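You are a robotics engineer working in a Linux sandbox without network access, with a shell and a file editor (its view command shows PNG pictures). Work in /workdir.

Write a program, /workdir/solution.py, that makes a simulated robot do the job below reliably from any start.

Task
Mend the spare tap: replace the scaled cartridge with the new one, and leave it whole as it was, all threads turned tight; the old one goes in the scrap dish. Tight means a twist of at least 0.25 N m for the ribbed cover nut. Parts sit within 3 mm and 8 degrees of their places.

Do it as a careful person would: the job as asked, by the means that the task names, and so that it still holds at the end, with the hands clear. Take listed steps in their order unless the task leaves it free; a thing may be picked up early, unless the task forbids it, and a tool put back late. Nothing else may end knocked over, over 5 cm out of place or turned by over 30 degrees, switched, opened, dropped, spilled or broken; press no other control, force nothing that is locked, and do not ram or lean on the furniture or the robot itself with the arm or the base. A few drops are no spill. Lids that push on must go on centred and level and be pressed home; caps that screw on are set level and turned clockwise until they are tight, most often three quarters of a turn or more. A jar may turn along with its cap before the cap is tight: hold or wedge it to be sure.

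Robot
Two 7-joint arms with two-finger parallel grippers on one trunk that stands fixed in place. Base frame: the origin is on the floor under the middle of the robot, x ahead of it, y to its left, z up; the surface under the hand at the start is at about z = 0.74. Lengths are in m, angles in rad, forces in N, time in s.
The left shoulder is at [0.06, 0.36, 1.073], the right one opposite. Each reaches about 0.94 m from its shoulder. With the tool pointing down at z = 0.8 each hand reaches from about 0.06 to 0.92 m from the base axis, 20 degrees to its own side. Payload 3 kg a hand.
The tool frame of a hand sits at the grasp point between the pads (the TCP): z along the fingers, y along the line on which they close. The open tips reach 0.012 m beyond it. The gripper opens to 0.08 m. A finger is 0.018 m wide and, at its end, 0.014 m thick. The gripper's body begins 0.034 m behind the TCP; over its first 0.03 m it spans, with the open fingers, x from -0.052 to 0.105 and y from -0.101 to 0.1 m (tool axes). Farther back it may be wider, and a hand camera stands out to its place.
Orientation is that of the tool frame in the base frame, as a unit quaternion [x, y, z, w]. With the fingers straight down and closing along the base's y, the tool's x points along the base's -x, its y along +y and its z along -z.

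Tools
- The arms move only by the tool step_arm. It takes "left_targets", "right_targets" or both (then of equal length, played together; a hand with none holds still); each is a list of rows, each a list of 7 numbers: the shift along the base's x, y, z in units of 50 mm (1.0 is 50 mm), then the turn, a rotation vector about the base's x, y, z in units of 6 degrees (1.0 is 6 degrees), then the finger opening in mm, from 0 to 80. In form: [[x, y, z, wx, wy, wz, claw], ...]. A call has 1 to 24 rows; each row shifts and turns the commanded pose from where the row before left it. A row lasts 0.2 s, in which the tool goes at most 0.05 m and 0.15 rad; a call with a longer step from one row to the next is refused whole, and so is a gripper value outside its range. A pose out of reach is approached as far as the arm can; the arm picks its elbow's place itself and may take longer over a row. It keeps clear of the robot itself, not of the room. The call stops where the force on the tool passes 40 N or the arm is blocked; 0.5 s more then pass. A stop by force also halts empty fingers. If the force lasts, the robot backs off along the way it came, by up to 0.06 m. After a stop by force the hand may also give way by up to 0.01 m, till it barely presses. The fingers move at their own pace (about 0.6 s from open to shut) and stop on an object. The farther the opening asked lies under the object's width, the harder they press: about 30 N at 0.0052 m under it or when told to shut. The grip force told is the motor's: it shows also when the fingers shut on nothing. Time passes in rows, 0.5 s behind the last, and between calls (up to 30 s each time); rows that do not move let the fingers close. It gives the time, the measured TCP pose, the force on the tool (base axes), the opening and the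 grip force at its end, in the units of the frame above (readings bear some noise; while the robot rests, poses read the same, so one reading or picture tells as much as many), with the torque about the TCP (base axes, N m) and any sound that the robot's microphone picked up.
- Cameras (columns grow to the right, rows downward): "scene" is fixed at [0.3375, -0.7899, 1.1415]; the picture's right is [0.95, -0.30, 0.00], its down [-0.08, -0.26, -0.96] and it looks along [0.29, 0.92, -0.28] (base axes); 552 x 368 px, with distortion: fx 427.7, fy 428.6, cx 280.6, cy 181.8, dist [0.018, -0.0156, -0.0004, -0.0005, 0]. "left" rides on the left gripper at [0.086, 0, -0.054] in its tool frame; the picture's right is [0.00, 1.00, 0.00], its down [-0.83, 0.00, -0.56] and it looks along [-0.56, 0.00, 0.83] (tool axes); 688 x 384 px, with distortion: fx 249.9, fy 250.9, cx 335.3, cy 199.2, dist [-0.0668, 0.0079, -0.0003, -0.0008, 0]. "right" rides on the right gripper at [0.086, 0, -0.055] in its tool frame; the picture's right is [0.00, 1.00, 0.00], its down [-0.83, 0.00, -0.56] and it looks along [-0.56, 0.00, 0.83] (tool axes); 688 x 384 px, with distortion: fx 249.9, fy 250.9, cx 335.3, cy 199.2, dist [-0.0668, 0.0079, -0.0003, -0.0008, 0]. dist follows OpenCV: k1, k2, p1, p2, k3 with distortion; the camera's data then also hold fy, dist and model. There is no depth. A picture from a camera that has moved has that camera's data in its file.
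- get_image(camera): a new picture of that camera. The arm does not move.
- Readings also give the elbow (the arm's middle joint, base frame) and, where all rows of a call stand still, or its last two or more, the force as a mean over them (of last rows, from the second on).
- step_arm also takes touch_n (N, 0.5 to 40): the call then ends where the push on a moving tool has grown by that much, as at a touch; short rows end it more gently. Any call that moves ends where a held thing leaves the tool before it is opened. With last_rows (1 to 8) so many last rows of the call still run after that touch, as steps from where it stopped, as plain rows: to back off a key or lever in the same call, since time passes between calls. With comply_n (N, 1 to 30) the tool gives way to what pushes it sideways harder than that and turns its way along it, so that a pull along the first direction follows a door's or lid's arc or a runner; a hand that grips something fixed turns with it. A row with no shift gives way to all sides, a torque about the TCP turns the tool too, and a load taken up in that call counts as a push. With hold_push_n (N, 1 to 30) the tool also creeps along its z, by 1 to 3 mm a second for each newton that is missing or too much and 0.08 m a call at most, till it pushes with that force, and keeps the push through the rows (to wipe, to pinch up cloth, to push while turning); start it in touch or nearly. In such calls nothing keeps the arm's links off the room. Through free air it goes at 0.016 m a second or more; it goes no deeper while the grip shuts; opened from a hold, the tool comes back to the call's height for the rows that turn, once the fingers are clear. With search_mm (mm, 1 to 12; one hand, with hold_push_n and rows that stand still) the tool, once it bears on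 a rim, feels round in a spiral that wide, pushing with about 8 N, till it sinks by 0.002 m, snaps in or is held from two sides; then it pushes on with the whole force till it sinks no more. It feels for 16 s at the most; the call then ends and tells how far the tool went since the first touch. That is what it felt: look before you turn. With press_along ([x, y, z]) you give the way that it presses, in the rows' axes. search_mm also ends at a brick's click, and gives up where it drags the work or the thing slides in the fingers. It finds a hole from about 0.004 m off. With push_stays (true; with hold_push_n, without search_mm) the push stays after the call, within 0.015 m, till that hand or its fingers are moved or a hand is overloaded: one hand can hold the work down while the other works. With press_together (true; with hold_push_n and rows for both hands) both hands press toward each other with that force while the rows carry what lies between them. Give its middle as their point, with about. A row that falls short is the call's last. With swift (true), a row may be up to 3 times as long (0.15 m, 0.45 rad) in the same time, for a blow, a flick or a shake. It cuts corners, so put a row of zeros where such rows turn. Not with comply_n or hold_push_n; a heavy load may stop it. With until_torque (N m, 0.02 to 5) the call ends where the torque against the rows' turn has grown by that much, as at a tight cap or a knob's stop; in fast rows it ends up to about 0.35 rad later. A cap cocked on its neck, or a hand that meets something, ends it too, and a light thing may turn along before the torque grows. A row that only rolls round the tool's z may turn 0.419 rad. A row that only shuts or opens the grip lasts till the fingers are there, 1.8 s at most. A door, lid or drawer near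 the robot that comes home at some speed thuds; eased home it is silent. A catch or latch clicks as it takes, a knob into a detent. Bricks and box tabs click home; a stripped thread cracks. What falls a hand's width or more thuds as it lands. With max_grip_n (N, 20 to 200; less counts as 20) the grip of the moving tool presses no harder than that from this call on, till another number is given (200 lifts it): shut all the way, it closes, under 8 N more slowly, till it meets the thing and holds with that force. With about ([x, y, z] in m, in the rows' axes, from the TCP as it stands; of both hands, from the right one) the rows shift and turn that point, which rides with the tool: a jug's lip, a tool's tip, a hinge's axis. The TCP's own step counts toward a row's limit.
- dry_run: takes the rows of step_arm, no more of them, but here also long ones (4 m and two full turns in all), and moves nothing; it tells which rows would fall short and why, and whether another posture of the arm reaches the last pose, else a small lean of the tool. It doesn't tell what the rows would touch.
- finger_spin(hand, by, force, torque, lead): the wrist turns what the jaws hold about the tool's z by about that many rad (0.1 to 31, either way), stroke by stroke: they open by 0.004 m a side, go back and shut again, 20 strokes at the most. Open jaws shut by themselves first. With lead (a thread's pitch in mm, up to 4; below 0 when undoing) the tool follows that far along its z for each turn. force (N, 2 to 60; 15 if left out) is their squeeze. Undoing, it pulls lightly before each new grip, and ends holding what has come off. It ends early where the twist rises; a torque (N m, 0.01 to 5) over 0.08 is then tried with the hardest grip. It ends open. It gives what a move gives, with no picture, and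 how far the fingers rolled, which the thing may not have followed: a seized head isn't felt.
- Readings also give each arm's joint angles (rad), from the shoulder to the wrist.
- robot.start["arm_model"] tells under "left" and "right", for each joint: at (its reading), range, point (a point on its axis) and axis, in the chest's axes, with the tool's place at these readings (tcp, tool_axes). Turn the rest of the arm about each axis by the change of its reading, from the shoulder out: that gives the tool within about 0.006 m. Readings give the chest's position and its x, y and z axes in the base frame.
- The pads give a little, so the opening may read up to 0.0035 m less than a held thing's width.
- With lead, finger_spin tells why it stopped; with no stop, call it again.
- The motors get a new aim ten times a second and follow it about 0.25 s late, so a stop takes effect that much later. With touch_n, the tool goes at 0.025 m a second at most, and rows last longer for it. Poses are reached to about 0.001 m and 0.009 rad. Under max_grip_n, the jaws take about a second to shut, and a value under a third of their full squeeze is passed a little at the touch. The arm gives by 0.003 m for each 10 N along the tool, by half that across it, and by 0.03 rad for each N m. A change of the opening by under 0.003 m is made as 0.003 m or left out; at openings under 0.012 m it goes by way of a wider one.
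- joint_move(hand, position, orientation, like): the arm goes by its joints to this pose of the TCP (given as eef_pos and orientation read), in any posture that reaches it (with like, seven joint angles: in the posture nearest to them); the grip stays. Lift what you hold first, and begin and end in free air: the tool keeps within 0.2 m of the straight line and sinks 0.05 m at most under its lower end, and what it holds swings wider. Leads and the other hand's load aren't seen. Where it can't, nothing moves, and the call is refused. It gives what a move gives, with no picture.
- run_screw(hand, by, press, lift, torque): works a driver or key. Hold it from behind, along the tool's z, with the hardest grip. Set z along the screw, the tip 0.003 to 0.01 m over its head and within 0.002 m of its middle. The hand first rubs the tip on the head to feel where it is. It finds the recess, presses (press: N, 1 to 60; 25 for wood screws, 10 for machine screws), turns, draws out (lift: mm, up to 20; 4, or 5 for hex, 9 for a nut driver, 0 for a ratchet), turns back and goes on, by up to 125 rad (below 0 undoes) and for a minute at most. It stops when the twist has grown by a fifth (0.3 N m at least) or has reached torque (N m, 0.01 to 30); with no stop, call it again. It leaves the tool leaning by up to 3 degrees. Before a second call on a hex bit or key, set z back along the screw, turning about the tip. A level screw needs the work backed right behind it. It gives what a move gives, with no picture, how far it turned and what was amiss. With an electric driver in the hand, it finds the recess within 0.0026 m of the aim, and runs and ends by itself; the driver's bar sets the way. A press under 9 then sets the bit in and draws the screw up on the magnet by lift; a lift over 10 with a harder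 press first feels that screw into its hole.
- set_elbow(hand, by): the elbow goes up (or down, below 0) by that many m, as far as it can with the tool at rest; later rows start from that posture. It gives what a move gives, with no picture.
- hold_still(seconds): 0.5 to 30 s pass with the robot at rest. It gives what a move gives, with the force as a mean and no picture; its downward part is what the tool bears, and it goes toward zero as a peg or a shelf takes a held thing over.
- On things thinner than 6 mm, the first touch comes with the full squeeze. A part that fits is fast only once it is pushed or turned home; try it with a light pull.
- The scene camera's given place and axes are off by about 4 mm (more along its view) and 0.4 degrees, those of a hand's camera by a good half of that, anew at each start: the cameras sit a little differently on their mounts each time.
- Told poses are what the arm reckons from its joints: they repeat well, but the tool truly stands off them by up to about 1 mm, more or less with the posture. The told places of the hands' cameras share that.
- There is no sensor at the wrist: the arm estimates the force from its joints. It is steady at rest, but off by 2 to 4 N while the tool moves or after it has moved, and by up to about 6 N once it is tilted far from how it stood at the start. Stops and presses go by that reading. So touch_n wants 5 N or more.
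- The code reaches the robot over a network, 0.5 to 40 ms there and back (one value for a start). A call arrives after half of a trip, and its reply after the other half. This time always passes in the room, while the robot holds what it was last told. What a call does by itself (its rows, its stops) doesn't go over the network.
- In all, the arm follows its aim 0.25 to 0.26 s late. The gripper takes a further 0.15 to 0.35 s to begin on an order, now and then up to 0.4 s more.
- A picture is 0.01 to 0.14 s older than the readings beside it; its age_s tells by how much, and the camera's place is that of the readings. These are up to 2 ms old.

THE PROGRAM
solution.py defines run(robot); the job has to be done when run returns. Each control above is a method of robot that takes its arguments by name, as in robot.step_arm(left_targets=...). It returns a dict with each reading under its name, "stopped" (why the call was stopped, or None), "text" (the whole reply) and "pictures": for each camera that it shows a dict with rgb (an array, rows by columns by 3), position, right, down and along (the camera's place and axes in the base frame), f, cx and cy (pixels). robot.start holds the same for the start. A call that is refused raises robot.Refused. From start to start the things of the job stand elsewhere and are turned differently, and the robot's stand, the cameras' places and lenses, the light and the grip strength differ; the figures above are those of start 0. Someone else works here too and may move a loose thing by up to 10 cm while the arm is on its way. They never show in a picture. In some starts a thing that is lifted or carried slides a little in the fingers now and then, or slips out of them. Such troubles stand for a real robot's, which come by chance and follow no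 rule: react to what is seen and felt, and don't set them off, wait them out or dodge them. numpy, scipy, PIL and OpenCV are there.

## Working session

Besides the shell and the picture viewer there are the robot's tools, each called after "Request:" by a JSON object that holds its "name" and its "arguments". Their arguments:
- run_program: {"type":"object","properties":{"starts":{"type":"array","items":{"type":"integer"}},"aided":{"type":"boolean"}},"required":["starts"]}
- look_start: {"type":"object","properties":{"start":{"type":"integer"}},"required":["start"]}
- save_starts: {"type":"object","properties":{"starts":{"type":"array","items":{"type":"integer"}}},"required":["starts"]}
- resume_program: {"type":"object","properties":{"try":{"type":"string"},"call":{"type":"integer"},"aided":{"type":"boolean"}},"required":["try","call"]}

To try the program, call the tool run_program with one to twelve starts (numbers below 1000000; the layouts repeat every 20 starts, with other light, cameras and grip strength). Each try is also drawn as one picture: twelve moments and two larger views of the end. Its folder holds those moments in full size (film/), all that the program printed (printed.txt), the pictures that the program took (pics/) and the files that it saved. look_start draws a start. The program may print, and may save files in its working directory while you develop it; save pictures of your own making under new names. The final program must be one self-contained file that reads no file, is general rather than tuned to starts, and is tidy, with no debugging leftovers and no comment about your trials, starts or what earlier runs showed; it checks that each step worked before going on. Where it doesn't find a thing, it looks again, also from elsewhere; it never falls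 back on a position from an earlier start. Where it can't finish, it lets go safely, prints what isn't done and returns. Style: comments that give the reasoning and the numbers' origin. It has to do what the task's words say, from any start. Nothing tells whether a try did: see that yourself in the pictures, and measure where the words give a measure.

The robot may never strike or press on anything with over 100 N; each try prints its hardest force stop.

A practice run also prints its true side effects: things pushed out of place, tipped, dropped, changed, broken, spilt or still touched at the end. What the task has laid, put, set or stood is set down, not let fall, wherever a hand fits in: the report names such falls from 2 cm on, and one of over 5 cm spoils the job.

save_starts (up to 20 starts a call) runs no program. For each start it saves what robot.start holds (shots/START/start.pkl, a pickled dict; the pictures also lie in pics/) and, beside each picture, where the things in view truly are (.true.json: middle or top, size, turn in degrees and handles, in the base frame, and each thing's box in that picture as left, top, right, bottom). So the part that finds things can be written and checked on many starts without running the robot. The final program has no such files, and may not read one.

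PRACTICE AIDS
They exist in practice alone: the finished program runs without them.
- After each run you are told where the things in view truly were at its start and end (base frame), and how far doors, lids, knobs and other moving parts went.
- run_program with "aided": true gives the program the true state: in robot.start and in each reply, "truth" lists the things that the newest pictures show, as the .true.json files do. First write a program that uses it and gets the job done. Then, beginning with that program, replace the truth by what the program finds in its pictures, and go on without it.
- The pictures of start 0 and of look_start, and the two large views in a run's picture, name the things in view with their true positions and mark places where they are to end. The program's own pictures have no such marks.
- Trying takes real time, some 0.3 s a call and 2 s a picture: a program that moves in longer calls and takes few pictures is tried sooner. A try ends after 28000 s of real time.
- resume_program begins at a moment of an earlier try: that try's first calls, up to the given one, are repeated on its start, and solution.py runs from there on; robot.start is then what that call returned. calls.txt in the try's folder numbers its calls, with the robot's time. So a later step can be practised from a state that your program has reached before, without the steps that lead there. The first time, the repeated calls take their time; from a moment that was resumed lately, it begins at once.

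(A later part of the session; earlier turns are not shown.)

```bash
cd /workdir && cat src/e_arm.py
```

```text
class Slipped(Exception):
    """The part has left the fingers."""


class Blocked(Exception):
    """The hand met something or didn't get where it was sent."""


class GiveUp(Exception):
    """The job can't be finished."""


def stance(point, yaw, tilt=0.0):
    """A hand pose as five numbers: the TCP, the heading, and the lean about the closing line (above 0: camera up)."""
    return np.array([*point, yaw, tilt], float)


def tool(where):
    return Pose(rot('z', where[3]) @ rot('y', where[4]) @ DOWN, where[:3])


def raised(where, by):
    return where + (0, 0, by, 0, 0)


def drawn_back(where, by):
    return where - (*(by * tool(where).axes[:, 2]), 0, 0)


def between(start, goal, step, turn):
    """Stances from after start up to goal, at most step metres and turn degrees apart."""
    change = goal - start
    count = int(np.ceil(max(np.linalg.norm(change[:3]) / step, np.hypot(*change[3:]) / turn, 1e-6)))
    return [start + change * (k + 1) / count for k in range(count)]


class Arm:
    def __init__(self, robot, name, readings):
        self.robot, self.name, self.readings = robot, name, readings
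        self.side = 1 if name == 'left' else -1
        self.shoulder = np.array([0.06, 0.36 * self.side, 1.073])
        self.camera = Camera()
        self.claw = min(self.opening * 1000, 80)
        self.width = None
        self.aim = self.pose
        self.heard = ''

    def reading(self, name):
        return self.readings[f'{self.name}_{name}']

    @property
    def pose(self):
        return Pose(Rotation.from_quat(self.reading('orientation')).as_matrix(), self.reading('eef_pos'))

    @property
    def opening(self):
        return self.reading('opening')

    @property
    def height(self):
        return self.reading('eef_pos')[2]

    def as_stance(self, pose, near):
        yaw = near + wrap(heading(pose.axes[:, 1]) - 90 - near)
        lean = rot('z', -yaw) @ pose.axes @ DOWN
        return stance(pose.origin, yaw, np.degrees(np.arctan2(lean[0, 2], lean[2, 2])))

    @property
    def here(self):
        wrist = self.side * np.degrees(self.reading('joint angles')[6])
        return self.as_stance(self.pose, heading(self.pose.origin - self.shoulder) + wrist)

    def easy_yaw(self, point):
        """The heading at which the last joint is in the middle of its range."""
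        return heading(point[:3] - self.shoulder) - 45 * self.side

    def stance_for(self, pose):
        return self.as_stance(pose, self.easy_yaw(pose.origin))

    def strain(self, where):
        """Below 1 where the arm should reach this stance; the lower, the easier."""
        wrist = drawn_back(where, 0.207)[:3] - self.shoulder
        return max(abs(where[3] - self.easy_yaw(where)) / 150, (np.linalg.norm(wrist) - 0.5) / 0.3,
                   (0.5 - np.linalg.norm(wrist)) / 0.27)

    def rows(self, start, stances):
        rows = []
        for pose in map(tool, stances):
            turn = Rotation.from_matrix(pose.axes @ start.axes.T).as_rotvec(degrees=True)
            rows.append([float(x) for x in (*(pose.origin - start.origin) / 0.05, *turn / 6, self.claw)])
            start = pose
        return rows

    def reaches(self, waypoints):
        waypoints = [self.here, *waypoints]
        stances = [s for a, b in zip(waypoints, waypoints[1:]) for s in between(a, b, 0.3, 80)]
        try:
            reply = self.robot.dry_run(**{f'{self.name}_targets': self.rows(self.pose, stances)})
        except self.robot.Refused:
            return False
        return 'fall short' not in reply['text']

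    def note(self, reply):
        self.readings.update(reply)
        self.heard += ''.join(line for line in reply['text'].split('\n') if line.startswith('heard'))
        if self.width and self.opening < self.width - 0.004:
            self.width = None
            raise Slipped()
        return reply

    def play(self, rows, **options):
        """Runs rows; tells why they were stopped, or None."""
        for first in range(0, len(rows), 24):
            reply = self.note(self.robot.step_arm(**{f'{self.name}_targets': rows[first:first + 24]}, **options))
            if reply['stopped'] or 'hold_push_n' in options:
                self.aim = self.pose
                return reply['stopped']
        return None

    def move(self, *waypoints, step=0.04, pressing=False, **options):
        """Goes through waypoints. In free air the way starts from the measured pose, so errors don't add up;
        while pressing it starts from the last aim, so the push is kept."""
        start = self.aim if pressing or np.linalg.norm(self.aim.origin - self.pose.origin) > 0.003 else self.pose
        last, stances = self.as_stance(start, self.here[3]), []
        for waypoint in waypoints:
            stances += between(last, waypoint, step, 7.5) + [waypoint] * (waypoint is not waypoints[-1])
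            last = waypoint
        self.aim = tool(last)
        return self.play(self.rows(start, stances), **options)

    def go(self, *waypoints, **options):
        if self.move(*waypoints, **options) or np.linalg.norm(self.pose.origin - waypoints[-1][:3]) > 0.01:
            raise Blocked()

    def settle(self, where, **options):
        """Goes there and trims what the arm is off, to half a millimetre."""
        self.go(where, **options)
        for _ in range(3):
            off = self.here - where
            if np.linalg.norm(off[:3]) < 0.0005 and np.hypot(*off[3:]) < 0.5:
                break
            self.go(where)

    def lower(self, where, push=6.0):
        """Goes slowly towards where; tells whether it was stopped by a touch."""
        return bool(self.move(where, step=0.002, touch_n=push))

    def stand(self, count=1, **options):
        return self.play([[0.0] * 6 + [self.claw]] * count, **options)

    def turn(self, degrees, **options):
        """Turns about the vertical, 2 degrees a row, and waits for the arm to follow."""
        count = int(np.ceil(abs(degrees) / 2))
        self.aim = Pose(rot('z', degrees) @ self.aim.axes, self.aim.origin)
        self.play([[0.0] * 5 + [degrees / count / 6, self.claw]] * count + [[0.0] * 6 + [self.claw]] * 3, **options)

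    def open(self, millimetres):
        self.claw, self.width = float(min(millimetres, 80)), None
        self.stand()

    def grip(self, width):
        """Shuts the fingers; tells whether they hold something of this width (the pads give up to 3.5 mm)."""
        self.claw = 0.0
        self.stand()
        self.width = self.opening if -0.004 < self.opening - width < 0.005 else None
        return self.width is not None

    def look(self):
        reply = self.note(self.robot.get_image(camera=self.name))
        return View(reply['pictures'][self.name], self.camera, self.pose, self.opening, self.width is not None)
```

```bash
cd /workdir && cat src/f_bench.py
```

```text
TRAVEL = 1.06
SAFE = 0.008


def looking_at(point, yaw, tilt, distance):
    """The stance that shows point above the fingers, 11 degrees over the camera's axis (34 degrees off the tool's)."""
    axes = tool(stance(point, yaw, tilt)).axes
    return stance(point - axes @ (distance * rot('y', -23) @ UP + CAMERA), yaw, tilt)


def resting_stance(model, grasp, spot, yaw, tilt):
    """The stance in which a part held with this grasp just touches down, its middle over spot."""
    part = tool(stance(np.zeros(3), yaw, tilt)) @ grasp
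    return stance(at(spot - part @ model.middle, spot[2] - (part @ model.outline)[:, 2].min()), yaw, tilt)


def best_tilt(model, grasp, lean):
    """The hand's tilt that brings the held part nearest to this lean without the hand meeting the bench,
    and the lean that is then missing."""
    spot, nothing = TABLE * UP, np.zeros((0, 3))
    for miss, tilt in sorted((abs((tool(stance(spot, 0, t)) @ grasp).lean - lean), t) for t in range(-33, 61, 3)):
        if clearance(tool(resting_stance(model, grasp, spot, 0, tilt)), 0.06, nothing) >= SAFE:
            return tilt, miss
    return 0, 180


class Bench:
    """Looking, travelling, picking up and setting down."""

    def __init__(self, robot):
        readings = dict(robot.start)
        self.robot = robot
        self.arms = [Arm(robot, name, readings) for name in ('right', 'left')]
        self.arm = self.main = self.arms[0]
        self.tap = None
        self.parts = {}
        self.fixed, self.cells = np.zeros((0, 3)), np.zeros((0, 3))
        self.held = self.grasp = None

    def seated(self, model):
        return self.tap.shifted(model.seat * UP)

    def off_axis(self, point):
        return np.linalg.norm((point - self.tap.origin)[..., :2], axis=-1)

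    def on_tap(self, pose):
        return self.off_axis(pose.origin) < 0.015 and pose.origin[2] > TABLE + 0.06 and pose.lean < 20

    def in_dish(self, point):
        return DISH in self.parts and (abs((self.parts[DISH].inverse() @ point)[:2]) < (0.045, 0.033)).all()

    def floor(self, point):
        if self.off_axis(point) < 0.024:
            return TABLE + 0.115
        if (abs((self.tap.inverse() @ point)[:2]) < (0.05, 0.06)).all():
            return TABLE + 0.03
        return TABLE + 0.004 * self.in_dish(point)

    def obstacles(self, but=None, fixtures=(BLOCK, TAP)):
        points = [pose @ model.outline for model, pose in self.parts.items() if model is not but]
        return np.vstack([self.fixed, *points] + [self.tap @ shape for shape in fixtures if self.tap])

    def gap(self, stances, obstacles, claw, grasp=None):
        load = None
        if grasp:
            points = grasp @ self.held.outline
            load = (points.min(0), points.max(0))
        return min(clearance(tool(where), claw / 1000, obstacles, load) for where in stances)

    def route(self, goal):
        """Up, across and down, across at the least height that keeps 2 cm from everything."""
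        start, obstacles = self.arm.here, self.obstacles()
        for height in np.arange(max(start[2], goal[2]), TRAVEL + 0.1, 0.015):
            up, over = raised(start, height - start[2]), raised(goal, height - goal[2])
            if self.gap(between(up, over, 0.025, 12), obstacles, self.arm.claw, self.grasp) >= 0.02:
                return [up, over, goal]
        return [raised(start, max(TRAVEL - start[2], 0)), raised(goal, max(TRAVEL - goal[2], 0)), goal]

    def travel(self, goal):
        self.arm.go(*self.route(goal), step=0.03 if self.held else 0.045)

    def park(self, arm):
        home = stance((0.35, 0.50 * arm.side, 1.15), 0)
        here = arm.here
        arm.go(raised(here, max(TRAVEL - here[2], 0)), home, step=0.045)

    def use(self, arm):
        """Only one arm is over the bench at a time."""
        if arm is not self.arm:
            self.park(self.arm)
            self.arm = arm

    def choose(self, options):
        """Of (merit, arm, stances, ...), the best whose stances that arm really reaches."""
        options = [option for option in options if max(map(option[1].strain, option[2])) < 1]
        for option in sorted(options, key=lambda o: 0.01 * max(map(o[1].strain, o[2])) - o[0])[:20]:
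            self.use(option[1])
            if self.arm.reaches(self.route(option[2][0]) + option[2][1:]):
                return option
        return None

    def survey(self, shift=0.0):
        """Eight views from high up, on both sides of the bench, each arm over its own half."""
        views = []
        for arm in sorted(self.arms, key=lambda arm: arm is self.main):
            self.use(arm)
            inner, outer = (0.15, 0.40) if arm.side > 0 else (-0.05, -0.28)
            for x, y, yaw in ((0.38, outer, 0), (0.42, inner, 0), (0.64, inner, 150), (0.66, outer, 170)):
                self.travel(stance((x - shift, y + shift, TRAVEL), -yaw * arm.side, 15))
                views.append(arm.look())
        return views

    def views_of(self, point):
        """Two close views: one from straight above, or as nearly as can be, and one slanting from another side."""
        obstacles, views, taken = self.obstacles(), [], []
        screens = obstacles[np.linalg.norm((obstacles - point)[:, :2], axis=1) > 0.035]
        obstacles = np.vstack([obstacles, self.seated(NEW).shifted(0.035 * UP) @ NEW.outline])
        for tilts in ((23, 8, 38), (-7, 8)):
            options = []
            for arm, turn, tilt, distance in itertools.product(self.arms, range(-120, 121, 30), tilts, (0.19, 0.24, 0.3)):
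                where = looking_at(point, arm.easy_yaw(point) + turn, tilt, distance)
                line = (tool(where) @ CAMERA - point) / distance
                if any(line @ other > 0.93 for other in taken) or arm.strain(where) > 1:
                    continue
                along = np.clip((screens - point) @ line, 0, distance)
                open_view = min(np.linalg.norm(screens - point - along[:, None] * line, axis=1).min(), 0.035)
                if self.gap([where, raised(where, 0.05)], obstacles, arm.claw) > 0.02:
                    merit = (2 * open_view - 0.1 * distance - 0.0007 * abs(tilt - tilts[0]) + 0.03 * (arm is self.main)
                             - 0.00005 * abs(where[3] - arm.here[3]))
                    options.append((merit, arm, [where], line))
            option = self.choose(options)
            if option:
                self.travel(option[2][0])
                views.append(self.arm.look())
                taken.append(option[3])
        return views

    def candidates(self, views, model, near=None):
        """Poses that the part may have in these views, the likeliest first."""
        known = self.obstacles(but=DISH, fixtures=[TAP])
        views = [view.without(known) for view in views]
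        bench = cKDTree(self.cells)
        places = [place for place in likely_places(views, model)
                  if bench.query(at(place, TABLE))[0] < 0.025 and self.off_axis(place) < 0.5
                  and (near is None or np.linalg.norm((place - near)[:2]) < 0.2)]
        places = places[:8] if near is None else [near] + places[:5]
        poses = [model.resting(views, place, self.floor(place))[0] for place in places]
        return sorted([pose for pose in poses if pose.explains > 0.5 * model.enough[1]], key=lambda pose: -pose.explains)

    def inspect(self, model, place):
        """Looks closely at a place; the part's pose if it is there or near."""
        for _ in range(3):
            views = self.views_of(at(place, self.floor(place) + 0.025))
            poses = self.candidates(views, model, place) if views else []
            if not poses:
                return None
            if np.linalg.norm((poses[0] @ model.middle - place)[:2]) < 0.025:
                pose = self.refine(views, model, poses[0])
                return pose if pose.agrees >= model.enough[0] and poses[0].explains >= model.enough[1] else None
            place = poses[0] @ model.middle
        return None

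    def refine(self, views, model, pose):
        cartridge = model in (NEW, OLD)
        if cartridge and pose.lean < 20:
            pose = model.fit(views, pose, (2, 2, 0, 0, 0, 0))
            if model is NEW:
                turns = np.arange(0, 360, 4)
                pose = Pose(pose.axes @ rot('z', turns[key_scores(views, pose, turns).argmax()]), pose.origin)
            return model.fit(views, pose, (0.7, 0.7, 0, 0, 0, 4 if model is NEW else 25))
        pose = model.fit(views, pose, (2, 2, 0, 0, 0, 0 if model is NUT and not 20 < pose.lean < 160 else 4))
        if model is HANDLE and pose.lean < 20:
            dots = pose @ (0, 0, HANDLE.top)
            seen = sightings(views, dots)
            if seen:
                pose.origin[:2] = solve_dots(seen, dots)[0][:2]
        return pose

    def over_tap(self, z, turn=0.0):
        """The upright stance on the tap's axis, turned from the heading in which the camera is over the lever."""
        return self.main.stance_for(Pose(self.tap.axes @ rot('z', 180 + turn) @ DOWN, at(self.tap.origin, z)))

    def feel(self, model):
        """Lowers the fingertips (12 mm beyond the TCP) onto the tap: how far the part stands above its seat.
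        For the nut they are opened just wider than the cartridge."""
        self.use(self.main)
        arm, touching = self.arm, self.over_tap(self.seated(model).origin[2] + model.top + 0.012)
        arm.claw = 39 if model is NUT else 0
        self.travel(raised(touching, 0.045))
        arm.stand()
        arm.lower(raised(touching, -0.008))
        rise = arm.height - touching[2]
        arm.go(raised(arm.here, 0.03))
        return rise

    def find(self, model):
        """Where the part is now: it is looked for where it last was, then all over the bench."""
        last, pose = self.parts.pop(model, None), None
        if last and model is not DISH and self.off_axis(last.origin) < 0.04:
            rise = self.feel(model)
            pose = self.seated(model).shifted(max(rise, 0) * UP) if rise > -0.002 else None
        pose = pose or last and self.inspect(model, last @ model.middle)
        for shift in (0.0, 0.04):
            for guess in [] if pose else self.candidates(self.survey(shift), model)[:3]:
                pose = pose or self.inspect(model, guess @ model.middle)
        if not pose:
            raise GiveUp(f'the {model.name} is nowhere to be seen')
        self.parts[model] = pose
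        return pose

    def grasps(self, model, pose):
        """Ways to take the part: (merit, stance, width). Upright it is taken by its stem, rim or hub, best from
        straight above; otherwise across its axis, with a level closing line about which it can be turned over."""
        if pose.lean > 20:
            if pose.lean < 135:
                yaws = heading(pose.axes[:, 2]) + np.array([0, 180])
            else:
                yaws = pose.yaw + np.array([90, 270] if model is HANDLE else range(0, 360, 30))
            return [(-0.0001 * abs(tilt), drawn_back(stance(pose @ (0, 0, model.waist[0]), yaw, tilt), 0.004),
                     model.waist[1]) for yaw in yaws for tilt in range(-30, 56, 5)]
        if model is NUT:
            turns = [(0, turn) for turn in range(0, 360, 15)]
        elif model is HANDLE:
            turns = [(-0.0004 * abs(off) - 0.004 * (side == 0), side + off) for side in (0, 180) for off in (-25, 0, 25)]
        else:
            turns = [(0, turn) for turn in range(0, 360, 90)]
        return [(merit - 0.04 * (tilt != 0) - 0.001 * abs(tilt),
                 stance(pose @ (0, 0, model.hold[0] + 0.0025 * (tilt != 0)), pose.yaw + turn, tilt), model.hold[1])
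                for merit, turn in turns for tilt in (0, 15, -15, 30, -30, 45)]

    def plan_pick(self, model, pose, suits):
        obstacles, own, options = self.obstacles(but=model), pose @ model.outline, []
        for arm, (merit, where, width) in itertools.product(self.arms, self.grasps(model, pose)):
            where = arm.stance_for(tool(where))
            before = drawn_back(where, 0.07)
            if arm.strain(where) > 1 or pose.lean > 20 and clearance(tool(where), width + 0.008, own) < 0.001:
                continue
            merit += 0.04 * (arm is self.main) + suits(arm, where)
            for spare in (22, 10):
                claw = min(width * 1000 + spare, 80)
                slow = self.gap([where, drawn_back(where, 0.02), drawn_back(where, 0.045)], obstacles, claw)
                fast = self.gap([before, raised(before, 0.05)], obstacles, claw)
                if fast > 0.004 and slow > -0.01:
                    options.append((merit + 0.0004 * spare + min(slow, fast, 0.025) + 10 * min(slow - SAFE, 0),
                                    arm, [before, where], claw, width))
        return self.choose(options)

    def pick(self, model, suits=lambda arm, where: 0):
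        """Takes the part from where it was last seen; False if it wasn't there or wasn't caught."""
        pose = self.parts[model]
        option = self.plan_pick(model, pose, suits)
        if not option:
            return False
        _, arm, (before, where), arm.claw, width = option
        self.travel(before)
        if not self.on_tap(pose) and model.rate([arm.look()], pose).agrees < 0.3 * model.enough[0]:
            return False
        touched = arm.lower(where, 8.0)
        if not touched:
            arm.settle(where)
        if np.linalg.norm(arm.here[:3] - where[:3]) > 0.005 or not arm.grip(width):
            arm.open(option[3])
            arm.go(before, step=0.02)
            return False
        self.take(model, pose)
        return True

    def take(self, model, pose):
        """Notes that the fingers hold this part (shutting has drawn it to their middle) and lifts it: off the
        tap until it clears the stem or the rim, off the bench by 15 mm."""
        arm = self.arm
        self.held, self.grasp = model, arm.pose.inverse() @ pose
        self.grasp.origin[1] -= (self.grasp @ (0, 0, model.hold[0] if pose.lean < 20 else model.waist[0]))[1]
        self.parts.pop(model, None)
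        lift = self.entry(model) - pose.origin[2] + 0.012 if self.on_tap(pose) else 0
        arm.go(raised(arm.here, max(lift, 0.015)), step=0.008)

    def entry(self, model):
        """The height at which a part's foot is level with what it goes over or into: the stem's top, or the rim."""
        return TABLE + (0.115 if model in (NEW, OLD) else NEW.seat + NEW.top)

    def free_spots(self):
        """Bare places on the bench, well inside its edges: the roomy ones near the tap first."""
        cells = self.cells[::3]
        room = cKDTree(self.obstacles()[:, :2]).query(cells[:, :2])[0]
        border = np.minimum(cells - self.cells.min(0), self.cells.max(0) - cells)[:, :2].min(1) + 0.02
        merit = np.minimum(np.minimum(room, border), 0.10) - 0.15 * self.off_axis(cells)
        spots = []
        for k in np.argsort(-merit)[:600]:
            spot = at(cells[k], TABLE)
            if (self.main.strain(stance(spot, self.main.easy_yaw(spot))) < 0.85
                    and all(np.linalg.norm(spot - other) > 0.035 for _, other in spots)):
                spots.append((merit[k], spot))
        return spots[:12]

    def set_down(self, spots, tilt, early):
        """Lowers the held part on the best of these spots with the hand at this tilt, and lets go, unless it touches
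        down more than early metres too high."""
        arm, obstacles, options = self.arm, self.obstacles(), []
        claw, plan = min(arm.width * 1000 + 14, 80), cKDTree(obstacles[:, :2])
        for (merit, spot), turn in itertools.product(spots, range(-135, 136, 15)):
            where = resting_stance(self.held, self.grasp, spot, arm.easy_yaw(spot) + turn, tilt)
            if arm.strain(where) < 0.9:
                load = (tool(where) @ self.grasp) @ self.held.outline[::3]
                gap = min(self.gap([where, raised(where, 0.04), drawn_back(where, 0.05)], obstacles, claw),
                          plan.query(load[:, :2])[0].min() + 0.005)
                if gap > -0.005:
                    options.append((merit + min(gap, 0.03) + 8 * min(gap - SAFE, 0) - 0.0001 * abs(where[3] - arm.here[3]),
                                    arm, [raised(where, 0.03), where]))
        option = self.choose(options)
        if not option:
            return False
        above, where = option[2]
        self.travel(above)
        arm.lower(raised(where, -0.015))
        if arm.height > where[2] + early:
            return False
        self.let_go(claw)
        return True

    def let_go(self, claw):
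        arm = self.arm
        self.parts[self.held] = arm.pose @ self.grasp
        self.held = self.grasp = None
        arm.open(claw)
        arm.go(drawn_back(arm.here, 0.06), step=0.02)

    def put_aside(self, tilt=None):
        """Sets the held part down on the bench: with the hand at this tilt if there is room, else as it is held."""
        spots, now = self.free_spots(), self.arm.here[4]
        if not any(self.set_down(spots, t, 1.0) for t in ([] if tilt is None else [tilt]) + [now, 0]):
            raise GiveUp(f'there is no room for the {self.held.name}')

    def turn_over(self, model):
        """Turns a lying part by a quarter turn at most, from its head to its side or from there to its foot. The
        hand swings from one limit that the bench sets to the other, and the part tips the rest of the way."""
        pose = self.parts[model]
        lean = 0 if pose.lean < 135 else 90

        def suits(_, where):
            return -0.004 * max(best_tilt(model, tool(where).inverse() @ pose, lean)[1] - 8, 0)

        if self.pick(model, suits):
            self.put_aside(best_tilt(model, self.grasp, lean)[0])
```

```bash
cd /workdir && cat src/g_job.py; cat dev/debug.py; cat dev/S dev/L
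```

```text
class Job(Bench):
    def __init__(self, robot):
        super().__init__(robot)
        self.tight_at = None

    def prepare(self):
        """Finds the tap, the dish and the spare before anything is touched."""
        self.tap, self.parts = None, {}
        for arm in self.arms:
            self.park(arm)
        views = self.survey(0.04 * (len(self.cells) > 0))
        standing, self.cells = carve(views)
        self.fixed = np.zeros((0, 3))
        dots = self.spot_tap(views)
        if dots is None:
            return False
        guesses = {model: self.candidates(views, model) for model in (DISH, NEW)}
        if not all(guesses.values()):
            return False
        tap = cKDTree(self.obstacles()[:, :2])
        standing = standing[tap.query(standing[:, :2])[0] > 0.03]
        self.parts[DISH], self.fixed = guesses[DISH][0], standing
        places = [at(pose.origin, TABLE + 0.06) for pose in (self.tap, guesses[DISH][0], guesses[NEW][0])]
        self.main = min(self.arms, key=lambda arm: max(np.linalg.norm(place - arm.shoulder) for place in places))
        if not self.measure_tap(dots):
            return False
        for guess in guesses[NEW][:3]:
            self.fixed = standing[np.linalg.norm((standing - guess @ NEW.middle)[:, :2], axis=1) > 0.034]
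            pose = self.inspect(NEW, guess @ NEW.middle)
            if pose:
                self.parts[NEW] = pose
                return True
        return False

    def place_tap(self, dots, yaw):
        self.tap = Pose(rot('z', yaw), at(dots, TABLE))
        self.parts.update({model: self.seated(model) for model in (OLD, NUT, HANDLE)})

    def spot_tap(self, views):
        pairs = [(strength, (red + blue) / 2, heading(red - blue) + 90) for view in views
                 for strength, red, blue in dot_pairs(view, np.array([0.55, 0.0, DOTS_Z]), 0.3, 3)]
        votes = [sum(s for s, p, y in pairs if np.linalg.norm(p - point) < 0.012 and abs(wrap(y - yaw)) < 30)
                 for _, point, yaw in pairs]
        if not pairs:
            return None
        _, dots, yaw = pairs[int(np.argmax(votes))]
        self.place_tap(dots, yaw)
        return dots

    def measure_tap(self, dots):
        self.use(self.main)
        arm, views = self.arm, []
        for turn, tilt, distance in ((-90, 20, 0.15), (-90, -10, 0.13), (0, 10, 0.13), (90, 25, 0.2), (90, -5, 0.13)):
            self.travel(looking_at(dots, arm.easy_yaw(dots) - turn * arm.side, tilt, distance))
            views.append(arm.look())
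        seen = sightings(views, dots)
        if len(seen) < 4:
            return False
        dots, yaw, misfit = solve_dots(seen, dots, arm.camera)
        self.place_tap(dots, yaw)
        return misfit < 1.0

    def take_off(self, model):
        if self.on_tap(self.parts[model]):
            if not (self.unscrew() if model is NUT else self.pick(model)):
                self.find(model)
                return False
            self.put_aside()
        return True

    def on_nut(self, rise, turn):
        """The stance round the nut when it is this far above its seat, turned from the middle of the wrist's range."""
        point = self.seated(NUT) @ (0, 0, NUT.hold[0] + rise)
        return stance(point, self.main.easy_yaw(point) + turn)

    def grip_nut(self, where, arriving=False):
        arm = self.arm
        if arriving:
            arm.claw = 70
            self.travel(raised(where, 0.04))
            if arm.lower(where, 8.0):
                raise Blocked()
        else:
            arm.open(64)
        arm.settle(where)
        if not arm.grip(NUT.hold[1]):
            raise Blocked()

    def centre_on_nut(self):
        """Gripping the fixed nut draws the hand onto its axis along the closing line; three headings fix the axis."""
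        arm, lines, reached = self.arm, [], []
        for turn in (100, 0, -100):
            self.grip_nut(self.on_nut(0, turn), arriving=not lines)
            lines.append(arm.pose.axes[:2, 1])
            reached.append(lines[-1] @ arm.pose.origin[:2])
        self.tap = Pose(self.tap.axes, at(np.linalg.lstsq(np.array(lines), np.array(reached), rcond=None)[0], TABLE))

    def unscrew(self):
        arm, felt = self.main, self.feel(NUT)
        untouched = self.tight_at is None
        if untouched:
            self.centre_on_nut()
            self.tight_at = felt
        rise = max(felt - self.tight_at, 0)
        for stroke in range(12):
            self.grip_nut(self.on_nut(rise, -100), arriving=stroke == 0 and not untouched)
            if rise < 3 * PITCH:
                rise += PITCH * 200 / 360
                arm.move(self.on_nut(rise, 100), pressing=True)
            elif stroke:
                arm.move(self.on_nut(rise, 100), pressing=True)
            if rise > 2.5 * PITCH:
                end = arm.as_stance(arm.aim, arm.here[3])
                arm.move(raised(end, 0.004), step=0.002, pressing=True)
                if arm.height > end[2] + 0.0025:
                    self.take(NUT, arm.pose @ Pose(DOWN, (0, 0, NUT.hold[0])))
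                    return True
                arm.move(end, step=0.002, pressing=True)
        self.free_hand()
        return False

    def scrap_old(self):
        dish = self.find(DISH)
        pose = self.find(OLD)
        if self.in_dish(pose @ OLD.middle):
            return True
        if self.pick(OLD):
            spots = [(-0.3 * np.hypot(x, y), dish @ (x, y, 0.004)) for x in (-0.022, 0, 0.022) for y in (-0.011, 0, 0.011)]
            self.set_down(spots, self.arm.here[4], 0.008)
        return False

    def fetch(self, model):
        """Takes a part upright in the main hand. Where that can't be done at once, the part is first taken off the
        tap, turned over or moved into the open, and the answer is False."""
        def final(arm, grasp):
            return arm.stance_for(self.seated(model) @ grasp.inverse())

        def suits(arm, where):
            return -0.06 * (model is not NUT and arm.strain(final(arm, tool(where).inverse() @ pose)) > 0.9)

        pose = self.find(model)
        if self.on_tap(pose):
            self.take_off(model)
        elif pose.lean > 20:
            self.turn_over(model)
        elif self.pick(model, suits):
            if self.arm is self.main and abs(self.arm.here[4]) < 5:
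                return self.on_nut(0, 100) if model is NUT else final(self.arm, self.grasp)
            self.put_aside()
        return None

    def lower_onto_tap(self, home):
        arm, clear = self.arm, self.entry(self.held) - self.seated(self.held).origin[2]
        self.travel(raised(home, clear + 0.012))
        arm.settle(raised(home, clear + 0.004), step=0.01)
        arm.lower(raised(home, -0.006))

    def work_in(self, home, within, rim):
        """Where the held part has stopped short, feels round for the hole while it is higher than rim, and turns
        it to and fro for the key. Tells how far it still is above home."""
        arm = self.arm
        for turn in (0, 0, 4, 4, 4, -16, -4, -4, 0, 12):
            if arm.height - home[2] < within:
                break
            if turn:
                arm.turn(turn, hold_push_n=6)
            elif arm.height - home[2] > rim:
                arm.stand(2, hold_push_n=8, search_mm=8)
        return arm.height - home[2]

    def seat_new(self):
        home = self.fetch(NEW)
        if home is None:
            return False
        self.lower_onto_tap(home)
        if self.work_in(home, 0.0015, 0.010) > 0.012:
            return False
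        self.let_go(30)
        return abs(self.feel(NEW) - self.tight_at) < 0.002

    def twist(self):
        """Turns the nut on in steps of 3 degrees across one rib or more; the highest twist that it stands."""
        arm, readings = self.arm, []
        for _ in range(12):
            arm.turn(-3)
            readings.append(arm.reading('torque')[2])
        arm.open(64)
        return max(readings) - arm.reading('torque')[2]

    def screw_nut_on(self):
        home = self.fetch(NUT)
        if home is None:
            return False
        arm = self.arm
        self.lower_onto_tap(home)
        self.let_go(64)
        for turn in (10, 100, 10, 100, None):
            rise = self.feel(NUT) - self.tight_at
            if rise < 3 * PITCH + 0.002:
                break
            if turn is None:
                return False
            self.grip_nut(self.on_nut(rise, turn), arriving=True)
            arm.lower(self.on_nut(0, turn))
            self.free_hand()
        if rise < 0:
            return False
        for stroke in range(10):
            self.grip_nut(self.on_nut(rise, 100), arriving=stroke == 0)
            rise = max(rise - PITCH * 200 / 360, 0)
            stopped = arm.move(self.on_nut(rise - 0.001 * (stroke < 2), -100), pressing=True, until_torque=0.35)
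            if stroke >= 4 and (stopped or stroke > 4) and self.twist() > 0.35:
                self.free_hand()
                self.parts[NUT] = self.seated(NUT)
                return abs(self.feel(NUT) - self.tight_at) < 0.001
        return False

    def press_handle_on(self):
        home = self.fetch(HANDLE)
        if home is None:
            return False
        arm = self.arm
        arm.heard = ''
        self.lower_onto_tap(home)
        if self.work_in(home, 0.003, 0.003) > 0.008:
            return False
        self.let_go(66)
        touching = self.over_tap(DOTS_Z + 0.012)
        for _ in range(3):
            arm.claw = 0
            self.travel(raised(touching, 0.025))
            arm.stand()
            arm.lower(raised(touching, -0.006))
            arm.stand(8, hold_push_n=30)
            arm.go(raised(touching, 0.03), step=0.02)
            if 'snap' in arm.heard:
                break
        else:
            return False
        self.parts[HANDLE] = self.seated(HANDLE)
        if abs(self.feel(HANDLE) - self.tight_at) > 0.002:
            return False
        arm.claw = 80
        pose = HANDLE.fit(self.views_of(self.seated(HANDLE) @ (0.04, 0, 0.03)), self.seated(HANDLE), (0, 0, 0, 0, 0, 6))
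        return abs(wrap(pose.yaw - self.tap.yaw)) < 5

    def free_hand(self):
        arm = self.arm
        arm.open(max(arm.claw, arm.opening * 1000 + 16))
        arm.go(drawn_back(arm.here, 0.06), step=0.02)

    def recover(self):
        """After a failed attempt: what is still held is set down, and what was dropped is found again."""
        arm, model = self.arm, self.held
        if model:
            arm.stand()
        if model and arm.opening > 0.004:
            arm.width = arm.opening
            arm.go(raised(arm.here, 0.04), step=0.008)
            self.put_aside()
        elif model:
            self.let_go(70)
            self.find(model)
        elif arm.claw == 0 and arm.opening > 0.004:
            self.free_hand()

    def persist(self, step, attempts):
        """Repeats a step until its own check says that it has worked."""
        for _ in range(attempts):
            try:
                self.recover()
                if step():
                    return True
            except (Slipped, Blocked, self.robot.Refused):
                continue
        return False

    def withdraw(self):
        if self.held and self.arm.width:
            self.put_aside()
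        self.arm.open(80)
        self.park(self.arm)
        return True

    def mend(self):
        steps = [('find the tap, the dish and the spare', self.prepare, 3),
                 ('pull the handle off', lambda: self.take_off(HANDLE), 6),
                 ('unscrew the cover nut', lambda: self.take_off(NUT), 6),
                 ('put the scaled cartridge in the dish', self.scrap_old, 10),
                 ('seat the new cartridge', self.seat_new, 14),
                 ('screw the cover nut tight', self.screw_nut_on, 14),
                 ('press the handle on', self.press_handle_on, 14)]
        try:
            while steps and self.persist(*steps[0][1:]):
                steps.pop(0)
        except GiveUp as reason:
            print(f'Stopped: {reason}.')
        self.persist(self.withdraw, 2)
        print('Not done: ' + '; '.join(name for name, _, _ in steps) + '.' if steps else 'The tap is mended.')


def run(robot):
    Job(robot).mend()


# ---------------- development only ----------------
import pickle as _pk, traceback as _tb, time as _tm
np.set_printoptions(precision=4, suppress=True, linewidth=170)
_S = dict(n=0, truth={}, log=open('log.txt', 'w'), job=None, depth=0, t=0, calls=0)
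def LOG(*a):
    print('%4.0f' % _S['t'] + '  ' * _S['depth'], *a, file=_S['log'], flush=True)
def _f(x):
    if isinstance(x, Pose):
        return 'P(%s y%.1f l%.1f%s)' % ((x.origin * 1000).round(1), x.yaw, x.lean, ' ag%.2f ex%.0f %s' % (x.agrees, x.explains, list(x.shares.values())) if hasattr(x, 'agrees') else '')
    if isinstance(x, (Model, Arm)): return x.name
    if isinstance(x, View): return 'V%d' % x.n
    if isinstance(x, np.ndarray): return str(np.r_[x[:3] * 1000, x[3:]].round(1)) if x.shape in ((5,), (3,)) else 'arr%s' % (x.shape,)
    if isinstance(x, (list, tuple)): return '[' + ','.join(map(_f, x[:2])) + (',..' if len(x) > 2 else '') + ']'
    if isinstance(x, float): return '%.4g' % x
    return '' if callable(x) else str(x)
def _truth(name):
    key = {'cover nut': 'ribbed cover nut', 'handle': 'tap handle'}.get(name, name)
    t = _S['truth'].get(key)
    return 'T%s y%s t%s z%s @V%d' % (t.get('centre'), t.get('yaw'), t.get('tilt'), t.get('foot_top_z'), t['n']) if t else ''
def _wrap(cls, name, quiet=False):
    f = getattr(cls, name)
    def g(self, *a, **k):
        if not quiet: LOG(name + '(' + ', '.join(map(_f, a[:3])) + ')')
        _S['depth'] += 1
        try: r = f(self, *a, **k)
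        except Exception as e:
            LOG('!!', name, repr(e)); raise
        finally: _S['depth'] -= 1
        m = next((x for x in a if isinstance(x, Model)), None) or getattr(self, 'held', None)
        extra = ''
        if cls is Arm:
            extra = '@%s F%s T%s op%.1f g%s' % (_f(self.here), self.reading('ft_force'), self.reading('torque')[2], self.opening * 1000, self.reading('grip_force'))
        elif m and name in ('inspect', 'in_hand', 'find'):
            extra = _truth(m.name) + (' hand ' + _f(self.arm.here) + ' grasp ' + _f(self.grasp) if name == 'in_hand' else '')
        if r is not None or quiet: LOG((name + '(' + ', '.join(map(_f, a[:2])) + ')' if quiet else '') + ' ->', _f(r), extra)
        return r
    setattr(cls, name, g)
for _n in 'inspect survey pick set_down prepare take_off scrap_old seat_new screw_nut_on press_handle_on turn_over'.split(): _wrap(Job, _n)
for _n in 'feel plan_pick centre_on_nut candidates twist work_in'.split(): _wrap(Job, _n, True)
_fit = Model.fit
def fit(self, views, pose, spread, *a, **k):
    r = _fit(self, views, pose, spread, *a, **k)
    if self is HANDLE and spread == (0, 0, 0, 0, 0, 6): LOG('final handle', _f(r), _truth('handle'))
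    return r
Model.fit = fit
for _n in ('lower', 'grip', 'turn'): _wrap(Arm, _n, True)
_note, _look = Arm.note, Arm.look
def note(self, reply):
    _S['t'] = reply.get('time_s', _S['t']); _S['calls'] += 1
    for line in reply['text'].split('\n'):
        if line.startswith(('heard', 'fingers rolled')): LOG('  <<', line)
    if reply['stopped'] and 'as was asked' not in reply['stopped']: LOG('  << stopped', reply['stopped'][:110], reply.get(self.name + '_eef_pos'))
    t = reply.get('truth')
    for x in (t.get('things', []) if isinstance(t, dict) else t) or []:
        if 'centre' in x: _S['truth'][x['name']] = dict(x, n=_S['n'])
    return _note(self, reply)
def look(self):
    v = _look(self); v.n = _S['n']; _S['n'] += 1
    p = dict(v.picture); rgb = p.pop('rgb'); job = _S['job']
    cv2.imwrite('V%03d.png' % v.n, rgb[:, :, ::-1])
    pl = lambda q: (q.axes, q.origin) if q else None
    _pk.dump(dict(p=p, side=self.name, hand=pl(v.hand), opening=self.opening, holding=v.holding, mount=self.camera.mount, wood=self.camera.wood,
                  truth={k: t for k, t in _S['truth'].items() if t['n'] == v.n}, tap=pl(job.tap), grasp=pl(job.grasp), parts={m.name: pl(q) for m, q in job.parts.items()}, held=job.held and job.held.name), open('V%03d.pkl' % v.n, 'wb'))
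    return v
Arm.note, Arm.look = note, look
_init = Job.__init__
def init(self, robot): _S['job'] = self; _init(self, robot)
Job.__init__ = init
_run = run
def run(robot):
    t0 = _tm.time()
    try: _run(robot)
    except Exception:
        LOG(_tb.format_exc()); print(_tb.format_exc()[-150:])
    job = _S['job']
    _pk.dump((job.fixed, job.cells), open('map.pkl', 'wb'))
    LOG('END tap', _f(job.tap), job.main.name, 'mount', job.main.camera.mount, 'pics', _S['n'], 'real %.0f' % (_tm.time() - t0), 'cpu %.0f' % _tm.process_time())
#!/bin/bash
# summary of the newest runs of these starts
for s in "$@"; do d=$(ls -d /workdir/runs/*_start$s | tail -1)
echo "== $s $(tail -1 $d/log.txt | awk '{print $1"s",$9}') $(tail -1 $d/printed.txt | cut -c1-100)"
grep -E '!!|<< stopped|thud|crack|FAKE|turn_over\(' $d/log.txt | grep -v -E 'torque grew|it sank|!! (take_off|seat|screw|press|scrap|fetch|turn_over)' | sed 's/the force on the tool passed its limit at/LIMIT/; s/(the readings are from after.* \[/[/; s/; the commanded.* \[/ [/; s/  */ /g' | cut -c1-120 | head -${N:-10}
echo "   $(grep -E 'twist\(|work_in|final handle|feel\(' $d/log.txt | sed -E 's/.*twist.*-> /tw /; s/.*work_in.*-> /wi /; s/.*feel\((.).*-> /\1 /; s/.*final handle.*\] (y[-0-9.]+) .*(ag[-0-9.]+).* (y[-0-9.]+) t.*/H \1 \2 \3/' | awk '{if($1=="tw"||$1=="H")printf "%s; ",$0; else printf "%s %.1f; ",$1,$2*1000}')"
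done
#!/bin/bash
# L start from to [width]
d=$(ls -d /workdir/runs/*_start$1 | tail -1)
awk -v a=$2 -v b=$3 '$1>=a && $1<=b' $d/log.txt | sed 's/the force on the tool passed its limit at/LIMIT/; s/(the readings are from after.* \[/[/; s/  */ /g' | grep -v -E '^ ?[0-9]+ (plan_pick|find\(|pick\(|-> True)' | cut -c1-${4:-190}
```

```bash
cd /workdir && dev/S 43 48 49 52 53 54; dev/L 52 0 2000 170 | tail -70 | head -60
```

```text
== 43 574s l0.0) Not done: screw the cover nut tight; press the handle on.
 514 << stopped stopped in row 5 (right hand): the held thing left the tool [0.4506, 0.0653, 0.9133]
 524 !! inspect Blocked()
 526 !! survey Blocked()
 530 !! survey Blocked()
 534 !! survey Blocked()
 539 !! survey Blocked()
 544 !! survey Blocked()
 548 !! survey Blocked()
 552 !! survey Blocked()
 556 !! survey Blocked()
   c 0.3; s 0.6; wi 0.4; n 0.7; 
== 48 306s l0.0) Not done: put the scaled cartridge in the dish; seat the new cartridge; screw the cover nut tight; p
 261 << stopped stopped in row 4 (left hand): the held thing left the tool [0.4909, -0.0009, 0.9456]
 261 !! set_down Slipped()
 273 !! inspect Blocked()
 277 !! survey Blocked()
 280 !! survey Blocked()
 283 !! survey Blocked()
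 285 !! survey Blocked()
 288 !! survey Blocked()
 291 !! survey Blocked()
 293 !! survey Blocked()
   c 0.5; 
== 49 688s l0.0) The tap is mended.
   c 0.4; s 0.8; wi 0.6; n 0.5; c 6.7; tw 0.6 ; c 0.5; wi 2.2; h 0.1; H y-178.6 ag0.89 y-89.0; 
== 52 636s l0.0) Not done: press the handle on.
 615 !! feel Blocked()
 619 !! survey Blocked()
 620 !! survey Blocked()
 621 !! survey Blocked()
 622 !! survey Blocked()
 624 !! survey Blocked()
 625 !! survey Blocked()
 626 !! survey Blocked()
 627 !! survey Blocked()
 628 !! survey Blocked()
   c 0.8; s 0.9; wi 0.3; n 0.6; c 6.7; tw 0.52 ; c 0.4; wi 1.2; 
== 53 674s l0.0) Not done: press the handle on.
 654 !! feel Blocked()
 657 !! survey Blocked()
 658 !! survey Blocked()
 660 !! survey Blocked()
 661 !! survey Blocked()
 662 !! survey Blocked()
 663 !! survey Blocked()
 664 !! survey Blocked()
 665 !! survey Blocked()
 666 !! survey Blocked()
   c 0.9; s 1.1; wi 0.6; n 1.3; c 6.5; tw 0.81 ; c 0.4; wi 2.3; 
== 54 408s y179.5 Not done: put the scaled cartridge in the dish; seat the new cartridge; screw the cover nut tight; p
   c 0.7; s 0.8; 
 552 turn(-3) -> None @[ 518.2 -75.7 862.2 -116.7 -0.4] F[0.4, 0.6, 0.8] T0.33 op50.7 g29.3
 554 turn(-3) -> None @[ 518.3 -75.6 862.2 -119.9 -0.4] F[-0.8, -1.0, 2.1] T0.34 op51.0 g30.0
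 555 turn(-3) -> None @[ 518.3 -75.5 862.2 -122.6 -0.4] F[1.8, -0.6, 0.6] T0.26 op51.0 g30.0
 556 twist() -> 0.52 
 571 lower([518.3 -75.8 870. 0.4 0. ]) -> True @[518.3 -76.4 878.4 0.5 -0. ] F[0.2, -2.0, 1.3] T-0.13 op39.3 g0.0
 571 feel(cover nut) -> 0.0004 
 571 press_handle_on()
 571 inspect(handle, [ 390.6 -200.2 763.9])
 577 candidates([V30,V31], handle) -> [P([ 406.2 -200.2 740. ] y-179.6 l0.0 ag0.84 ex2730 [0.84]),P([ 406.3 -200.2 740. ] y-179.5 l0.0 ag0.84 ex2725 [0.84]),..] 
 577 -> P([ 405.4 -199.9 740. ] y-179.4 l0.0 ag0.84 ex2734 [0.84]) T[0.366, -0.2, 0.763] y-89.0 t0 z[0.74, 0.786] @V31
 590 lower([ 405.4 -199.9 759. 0.6 0. ], 8) -> False @[ 405.7 -200.5 758.9 0.7 0.2] F[1.4, -2.4, 2.9] T-0.03 op66.3 g0.1
 593 grip(0.044) -> True @[ 405.4 -199.7 758.9 0.7 -0.2] F[-0.9, -2.5, 1.5] T-0.18 op43.8 g30.6
 602 lower([518.3 -75.8 881.9 0.5 -0.2]) -> True @[518.2 -76.1 889.1 0.6 -0.3] F[0.4, -2.3, 2.7] T0.05 op43.8 g31.1
 602 work_in([518.3 -75.8 887.9 0.5 -0.2], 0.003) -> 0.0012 
 610 lower([518.3 -75.8 909.6 0.4 0. ]) -> True @[518.6 -76.6 917.6 0.6 0. ] F[0.4, -1.9, 1.1] T-0.05 op0.0 g24.7
 613 << heard: snap
 614 << heard: pop
 614 !! press_handle_on Blocked()
 614 press_handle_on()
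 615 !! feel Blocked()
 615 !! press_handle_on Blocked()
 615 press_handle_on()
 615 survey(0)
 619 !! survey Blocked()
 619 !! press_handle_on Blocked()
 619 press_handle_on()
 619 survey(0)
 620 !! survey Blocked()
 620 !! press_handle_on Blocked()
 620 press_handle_on()
 620 survey(0)
 621 !! survey Blocked()
 621 !! press_handle_on Blocked()
 621 press_handle_on()
 621 survey(0)
 622 !! survey Blocked()
 622 !! press_handle_on Blocked()
 622 press_handle_on()
 622 survey(0)
 624 !! survey Blocked()
 624 !! press_handle_on Blocked()
 624 press_handle_on()
 624 survey(0)
 625 !! survey Blocked()
 625 !! press_handle_on Blocked()
 625 press_handle_on()
 625 survey(0)
 626 !! survey Blocked()
 626 !! press_handle_on Blocked()
 626 press_handle_on()
 626 survey(0)
 627 !! survey Blocked()
 627 !! press_handle_on Blocked()
 627 press_handle_on()
 627 survey(0)
 628 !! survey Blocked()
 628 !! press_handle_on Blocked()
 628 press_handle_on()
 628 survey(0)
 629 !! survey Blocked()
```

```bash
cd /workdir && d=$(ls -d runs/*_start52 | tail -1); ls $d | head -50 | tr '\n' ' '; grep -n '' $d/calls.txt | awk '{print}' | tail -32 | cut -c1-220; cat $d/printed.txt | tail
```

```text
V000.pkl V000.png V001.pkl V001.png V002.pkl V002.png V003.pkl V003.png V004.pkl V004.png V005.pkl V005.png V006.pkl V006.png V007.pkl V007.png V008.pkl V008.png V009.pkl V009.png V010.pkl V010.png V011.pkl V011.png V012.pkl V012.png V013.pkl V013.png V014.pkl V014.png V015.pkl V015.png V016.pkl V016.png V017.pkl V017.png V018.pkl V018.png V019.pkl V019.png V020.pkl V020.png V021.pkl V021.png V022.pkl V022.png V023.pkl V023.png V024.pkl V024.png 318:318 587.6 s step_arm
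319:319 590.3 s step_arm
320:320 591.0 s step_arm
321:321 592.6 s step_arm
322:322 593.5 s step_arm
323:323 597.0 s step_arm
324:324 597.8 s step_arm
325:325 601.6 s step_arm
326:326 602.7 s step_arm
327:327 603.8 s step_arm
328:328 606.1 s step_arm
329:329 606.8 s step_arm
330:330 610.5 s step_arm
331:331 612.6 s step_arm
332:332 613.5 s step_arm
333:333 615.0 s step_arm
334:334 619.1 s step_arm
335:335 620.2 s step_arm
336:336 621.3 s step_arm
337:337 622.4 s step_arm
338:338 623.5 s step_arm
339:339 624.6 s step_arm
340:340 625.8 s step_arm
341:341 626.9 s step_arm
342:342 628.0 s step_arm
343:343 629.1 s step_arm
344:344 630.2 s step_arm
345:345 631.3 s step_arm
346:346 632.6 s step_arm
347:347 633.7 s step_arm
348:348 634.4 s step_arm
349:349 635.5 s step_arm
Not done: press the handle on.
```

```bash
cd /workdir && dev/L 43 490 530 200; dev/L 48 235 280 200; dev/L 54 250 410 230
```

```text
 493 candidates([V49,V50], cover nut) -> [P([450.4 66. 740. ] y0.0 l0.0 ag0.71 ex1474 [0.44, 0.98]),P([450.4 66. 740. ] y0.0 l0.0 ag0.71 ex1473 [0.44, 0.98])] 
 493 -> P([450.4 65.9 740. ] y0.0 l0.0 ag0.70 ex1474 [0.43, 0.98]) T[0.452, 0.066, 0.754] y-35.0 t0 z[0.74, 0.769] @V50
 507 lower([450.4 65.9 765. 60. 0. ], 8) -> False @[450. 66.2 764.7 60. 0.1] F[-0.3, -1.5, 1.7] T0.18 op73.0 g0.0
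 512 grip(0.051) -> True @[450.5 65.8 765.4 59.6 0.1] F[0.6, -0.6, 0.0] T0.12 op50.9 g39.8
 514 << stopped stopped in row 5 (right hand): the held thing left the tool; the commanded pose is now the measured one [0.4506, 0.0653, 0.9133]
 514 !! screw_nut_on Slipped()
 520 screw_nut_on()
 520 inspect(cover nut, [450.5 65.4 902.4])
 524 !! inspect Blocked()
 524 !! screw_nut_on Blocked()
 524 screw_nut_on()
 524 survey(0)
 526 !! survey Blocked()
 526 !! screw_nut_on Blocked()
 526 screw_nut_on()
 526 survey(0)
 530 !! survey Blocked()
 530 !! screw_nut_on Blocked()
 530 screw_nut_on()
 530 survey(0)
 249 grip(0.051) -> True @[ 467.3 24.3 868.6 -184.2 -0.1] F[1.7, 1.1, 0.3] T0.12 op51.2 g36.3
 259 set_down([[0.065,[ 590. -110. 740.]],[0.05442,[530. 160. 740.]],..], 0.2112, 1)
 261 << stopped stopped in row 4 (left hand): the held thing left the tool; the commanded pose is now the measured one [0.4909, -0.0009, 0.9456]
 261 !! set_down Slipped()
 261 !! take_off Slipped()
 266 take_off(cover nut)
 266 scrap_old()
 266 inspect(scrap dish, [324.4 -18.1 751. ])
 273 !! inspect Blocked()
 273 !! scrap_old Blocked()
 273 scrap_old()
 273 survey(0)
 277 !! survey Blocked()
 277 !! scrap_old Blocked()
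 277 scrap_old()
 277 survey(0)
 280 !! survey Blocked()
 280 !! scrap_old Blocked()
 280 scrap_old()
 280 survey(0)
 256 lower([580. 40. 750. 142.6 -0. ]) -> True @[580.2 39.9 764.6 142.7 0.1] F[0.9, 1.4, -0.4] T0.1 op50.6 g43.8
 259 scrap_old()
 259 inspect(scrap dish, [ 395.4 -234.2 751. ])
 266 candidates([V15,V16], scrap dish) -> [P([ 396.7 -239.1 740. ] y-79.5 l0.0 ag0.96 ex8059 [0.96]),P([ 396.5 -239.3 740. ] y-79.4 l0.0 ag0.96 ex8058 [0.96])] 
 266 -> P([ 396.2 -239.3 740. ] y-79.2 l0.0 ag0.96 ex8060 [0.96]) T[0.398, -0.237, 0.751] y-79.0 t0 z[0.74, 0.762] @V16
 276 lower([ 517.5 -126.6 897.5 -0.5 0. ]) -> True @[ 517.8 -126.5 906.3 -0.5 -0. ] F[0.3, 1.6, 1.6] T-0.09 op0.0 g34.6
 276 feel(scaled cartridge) -> 0.0008 
 288 lower([ 517.5 -126.6 888.3 89.5 0. ], 8) -> False @[ 517.7 -126.8 888.2 89.5 -0.1] F[0.9, 0.2, 1.2] T-0.02 op31.0 g0.0
 290 grip(0.009) -> True @[ 518. -126.6 888.3 89.5 0.4] F[1.0, -0.1, 1.2] T-0.06 op8.3 g44.7
 292 set_down([[-0.007379,[ 381.2 -219.7 744. ]],[-0.0066,[ 392.1 -217.7 744. ]],..], 0.2435, 0.008)
 300 lower([ 396.2 -239.4 792.1 139.8 0.2]) -> True @[ 397. -239.5 811.1 140. 0.3] F[1.3, -1.4, 3.0] T0.1 op8.3 g45.1
 302 -> False 
 302 scrap_old()
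 302 inspect(scrap dish, [ 396.2 -239.3 751. ])
 308 candidates([V17,V18], scrap dish) -> [P([ 397.1 -239.6 740. ] y-79.2 l0.0 ag0.50 ex4135 [0.5]),P([ 389.3 -240.2 740. ] y100.5 l0.0 ag0.36 ex3011 [0.36]),..] 
 308 -> P([ 396. -239.5 740. ] y-79.2 l0.0 ag0.66 ex5500 [0.66]) T[0.398, -0.237, 0.751] y-79.0 t0 z[0.74, 0.762] @V18
 308 inspect(scaled cartridge, [ 396.9 -239.5 773.1])
 314 candidates([V19,V20], scaled cartridge) -> [P([ 395.7 -239.7 744. ] y0.0 l0.0 ag0.09 ex201 [-0.45, -0.16, 0.87]),P([ 395.2 -240.5 744. ] y0.0 l0.0 ag0.07 ex183 [-0.46, -0.16, 0.84])] 
 314 survey(0)
 351 -> [V21,V22,..] 
 351 candidates([V21,V22,..], scaled cartridge) -> [P([ 397. -237.8 744. ] y0.0 l0.0 ag0.09 ex229 [-0.42, 0.11, 0.59])] 
 351 inspect(scaled cartridge, [ 397. -237.8 769. ])
 359 candidates([V29,V30], scaled cartridge) -> [P([ 394.8 -240. 744. ] y0.0 l0.0 ag0.10 ex211 [-0.41, -0.13, 0.84]),P([ 394.8 -240.1 744. ] y0.0 l0.0 ag0.10 ex211 [-0.41, -0.13, 0.83])] 
 359 survey(0.04)
 395 -> [V31,V32,..] 
 395 candidates([V31,V32,..], scaled cartridge) -> [P([ 396.3 -237.7 744. ] y0.0 l0.0 ag0.09 ex194 [-0.47, 0.11, 0.63])] 
 395 inspect(scaled cartridge, [ 396.3 -237.7 769. ])
 404 candidates([V39,V40], scaled cartridge) -> [P([ 395.2 -240.6 744. ] y0.0 l0.0 ag0.06 ex169 [-0.48, -0.18, 0.84]),P([ 395.2 -240.6 744. ] y0.0 l0.0 ag0.06 ex168 [-0.48, -0.17, 0.84])] 
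 404 !! scrap_old GiveUp('the scaled cartridge is nowhere to be seen')
 408 END tap P([ 517.5 -126.6 740. ] y179.5 l0.0) right mount [-0.0034 -0.0001 -0.0012 -0.0019 -0.0009 -0. ] pics 41 real 385 cpu 16
```

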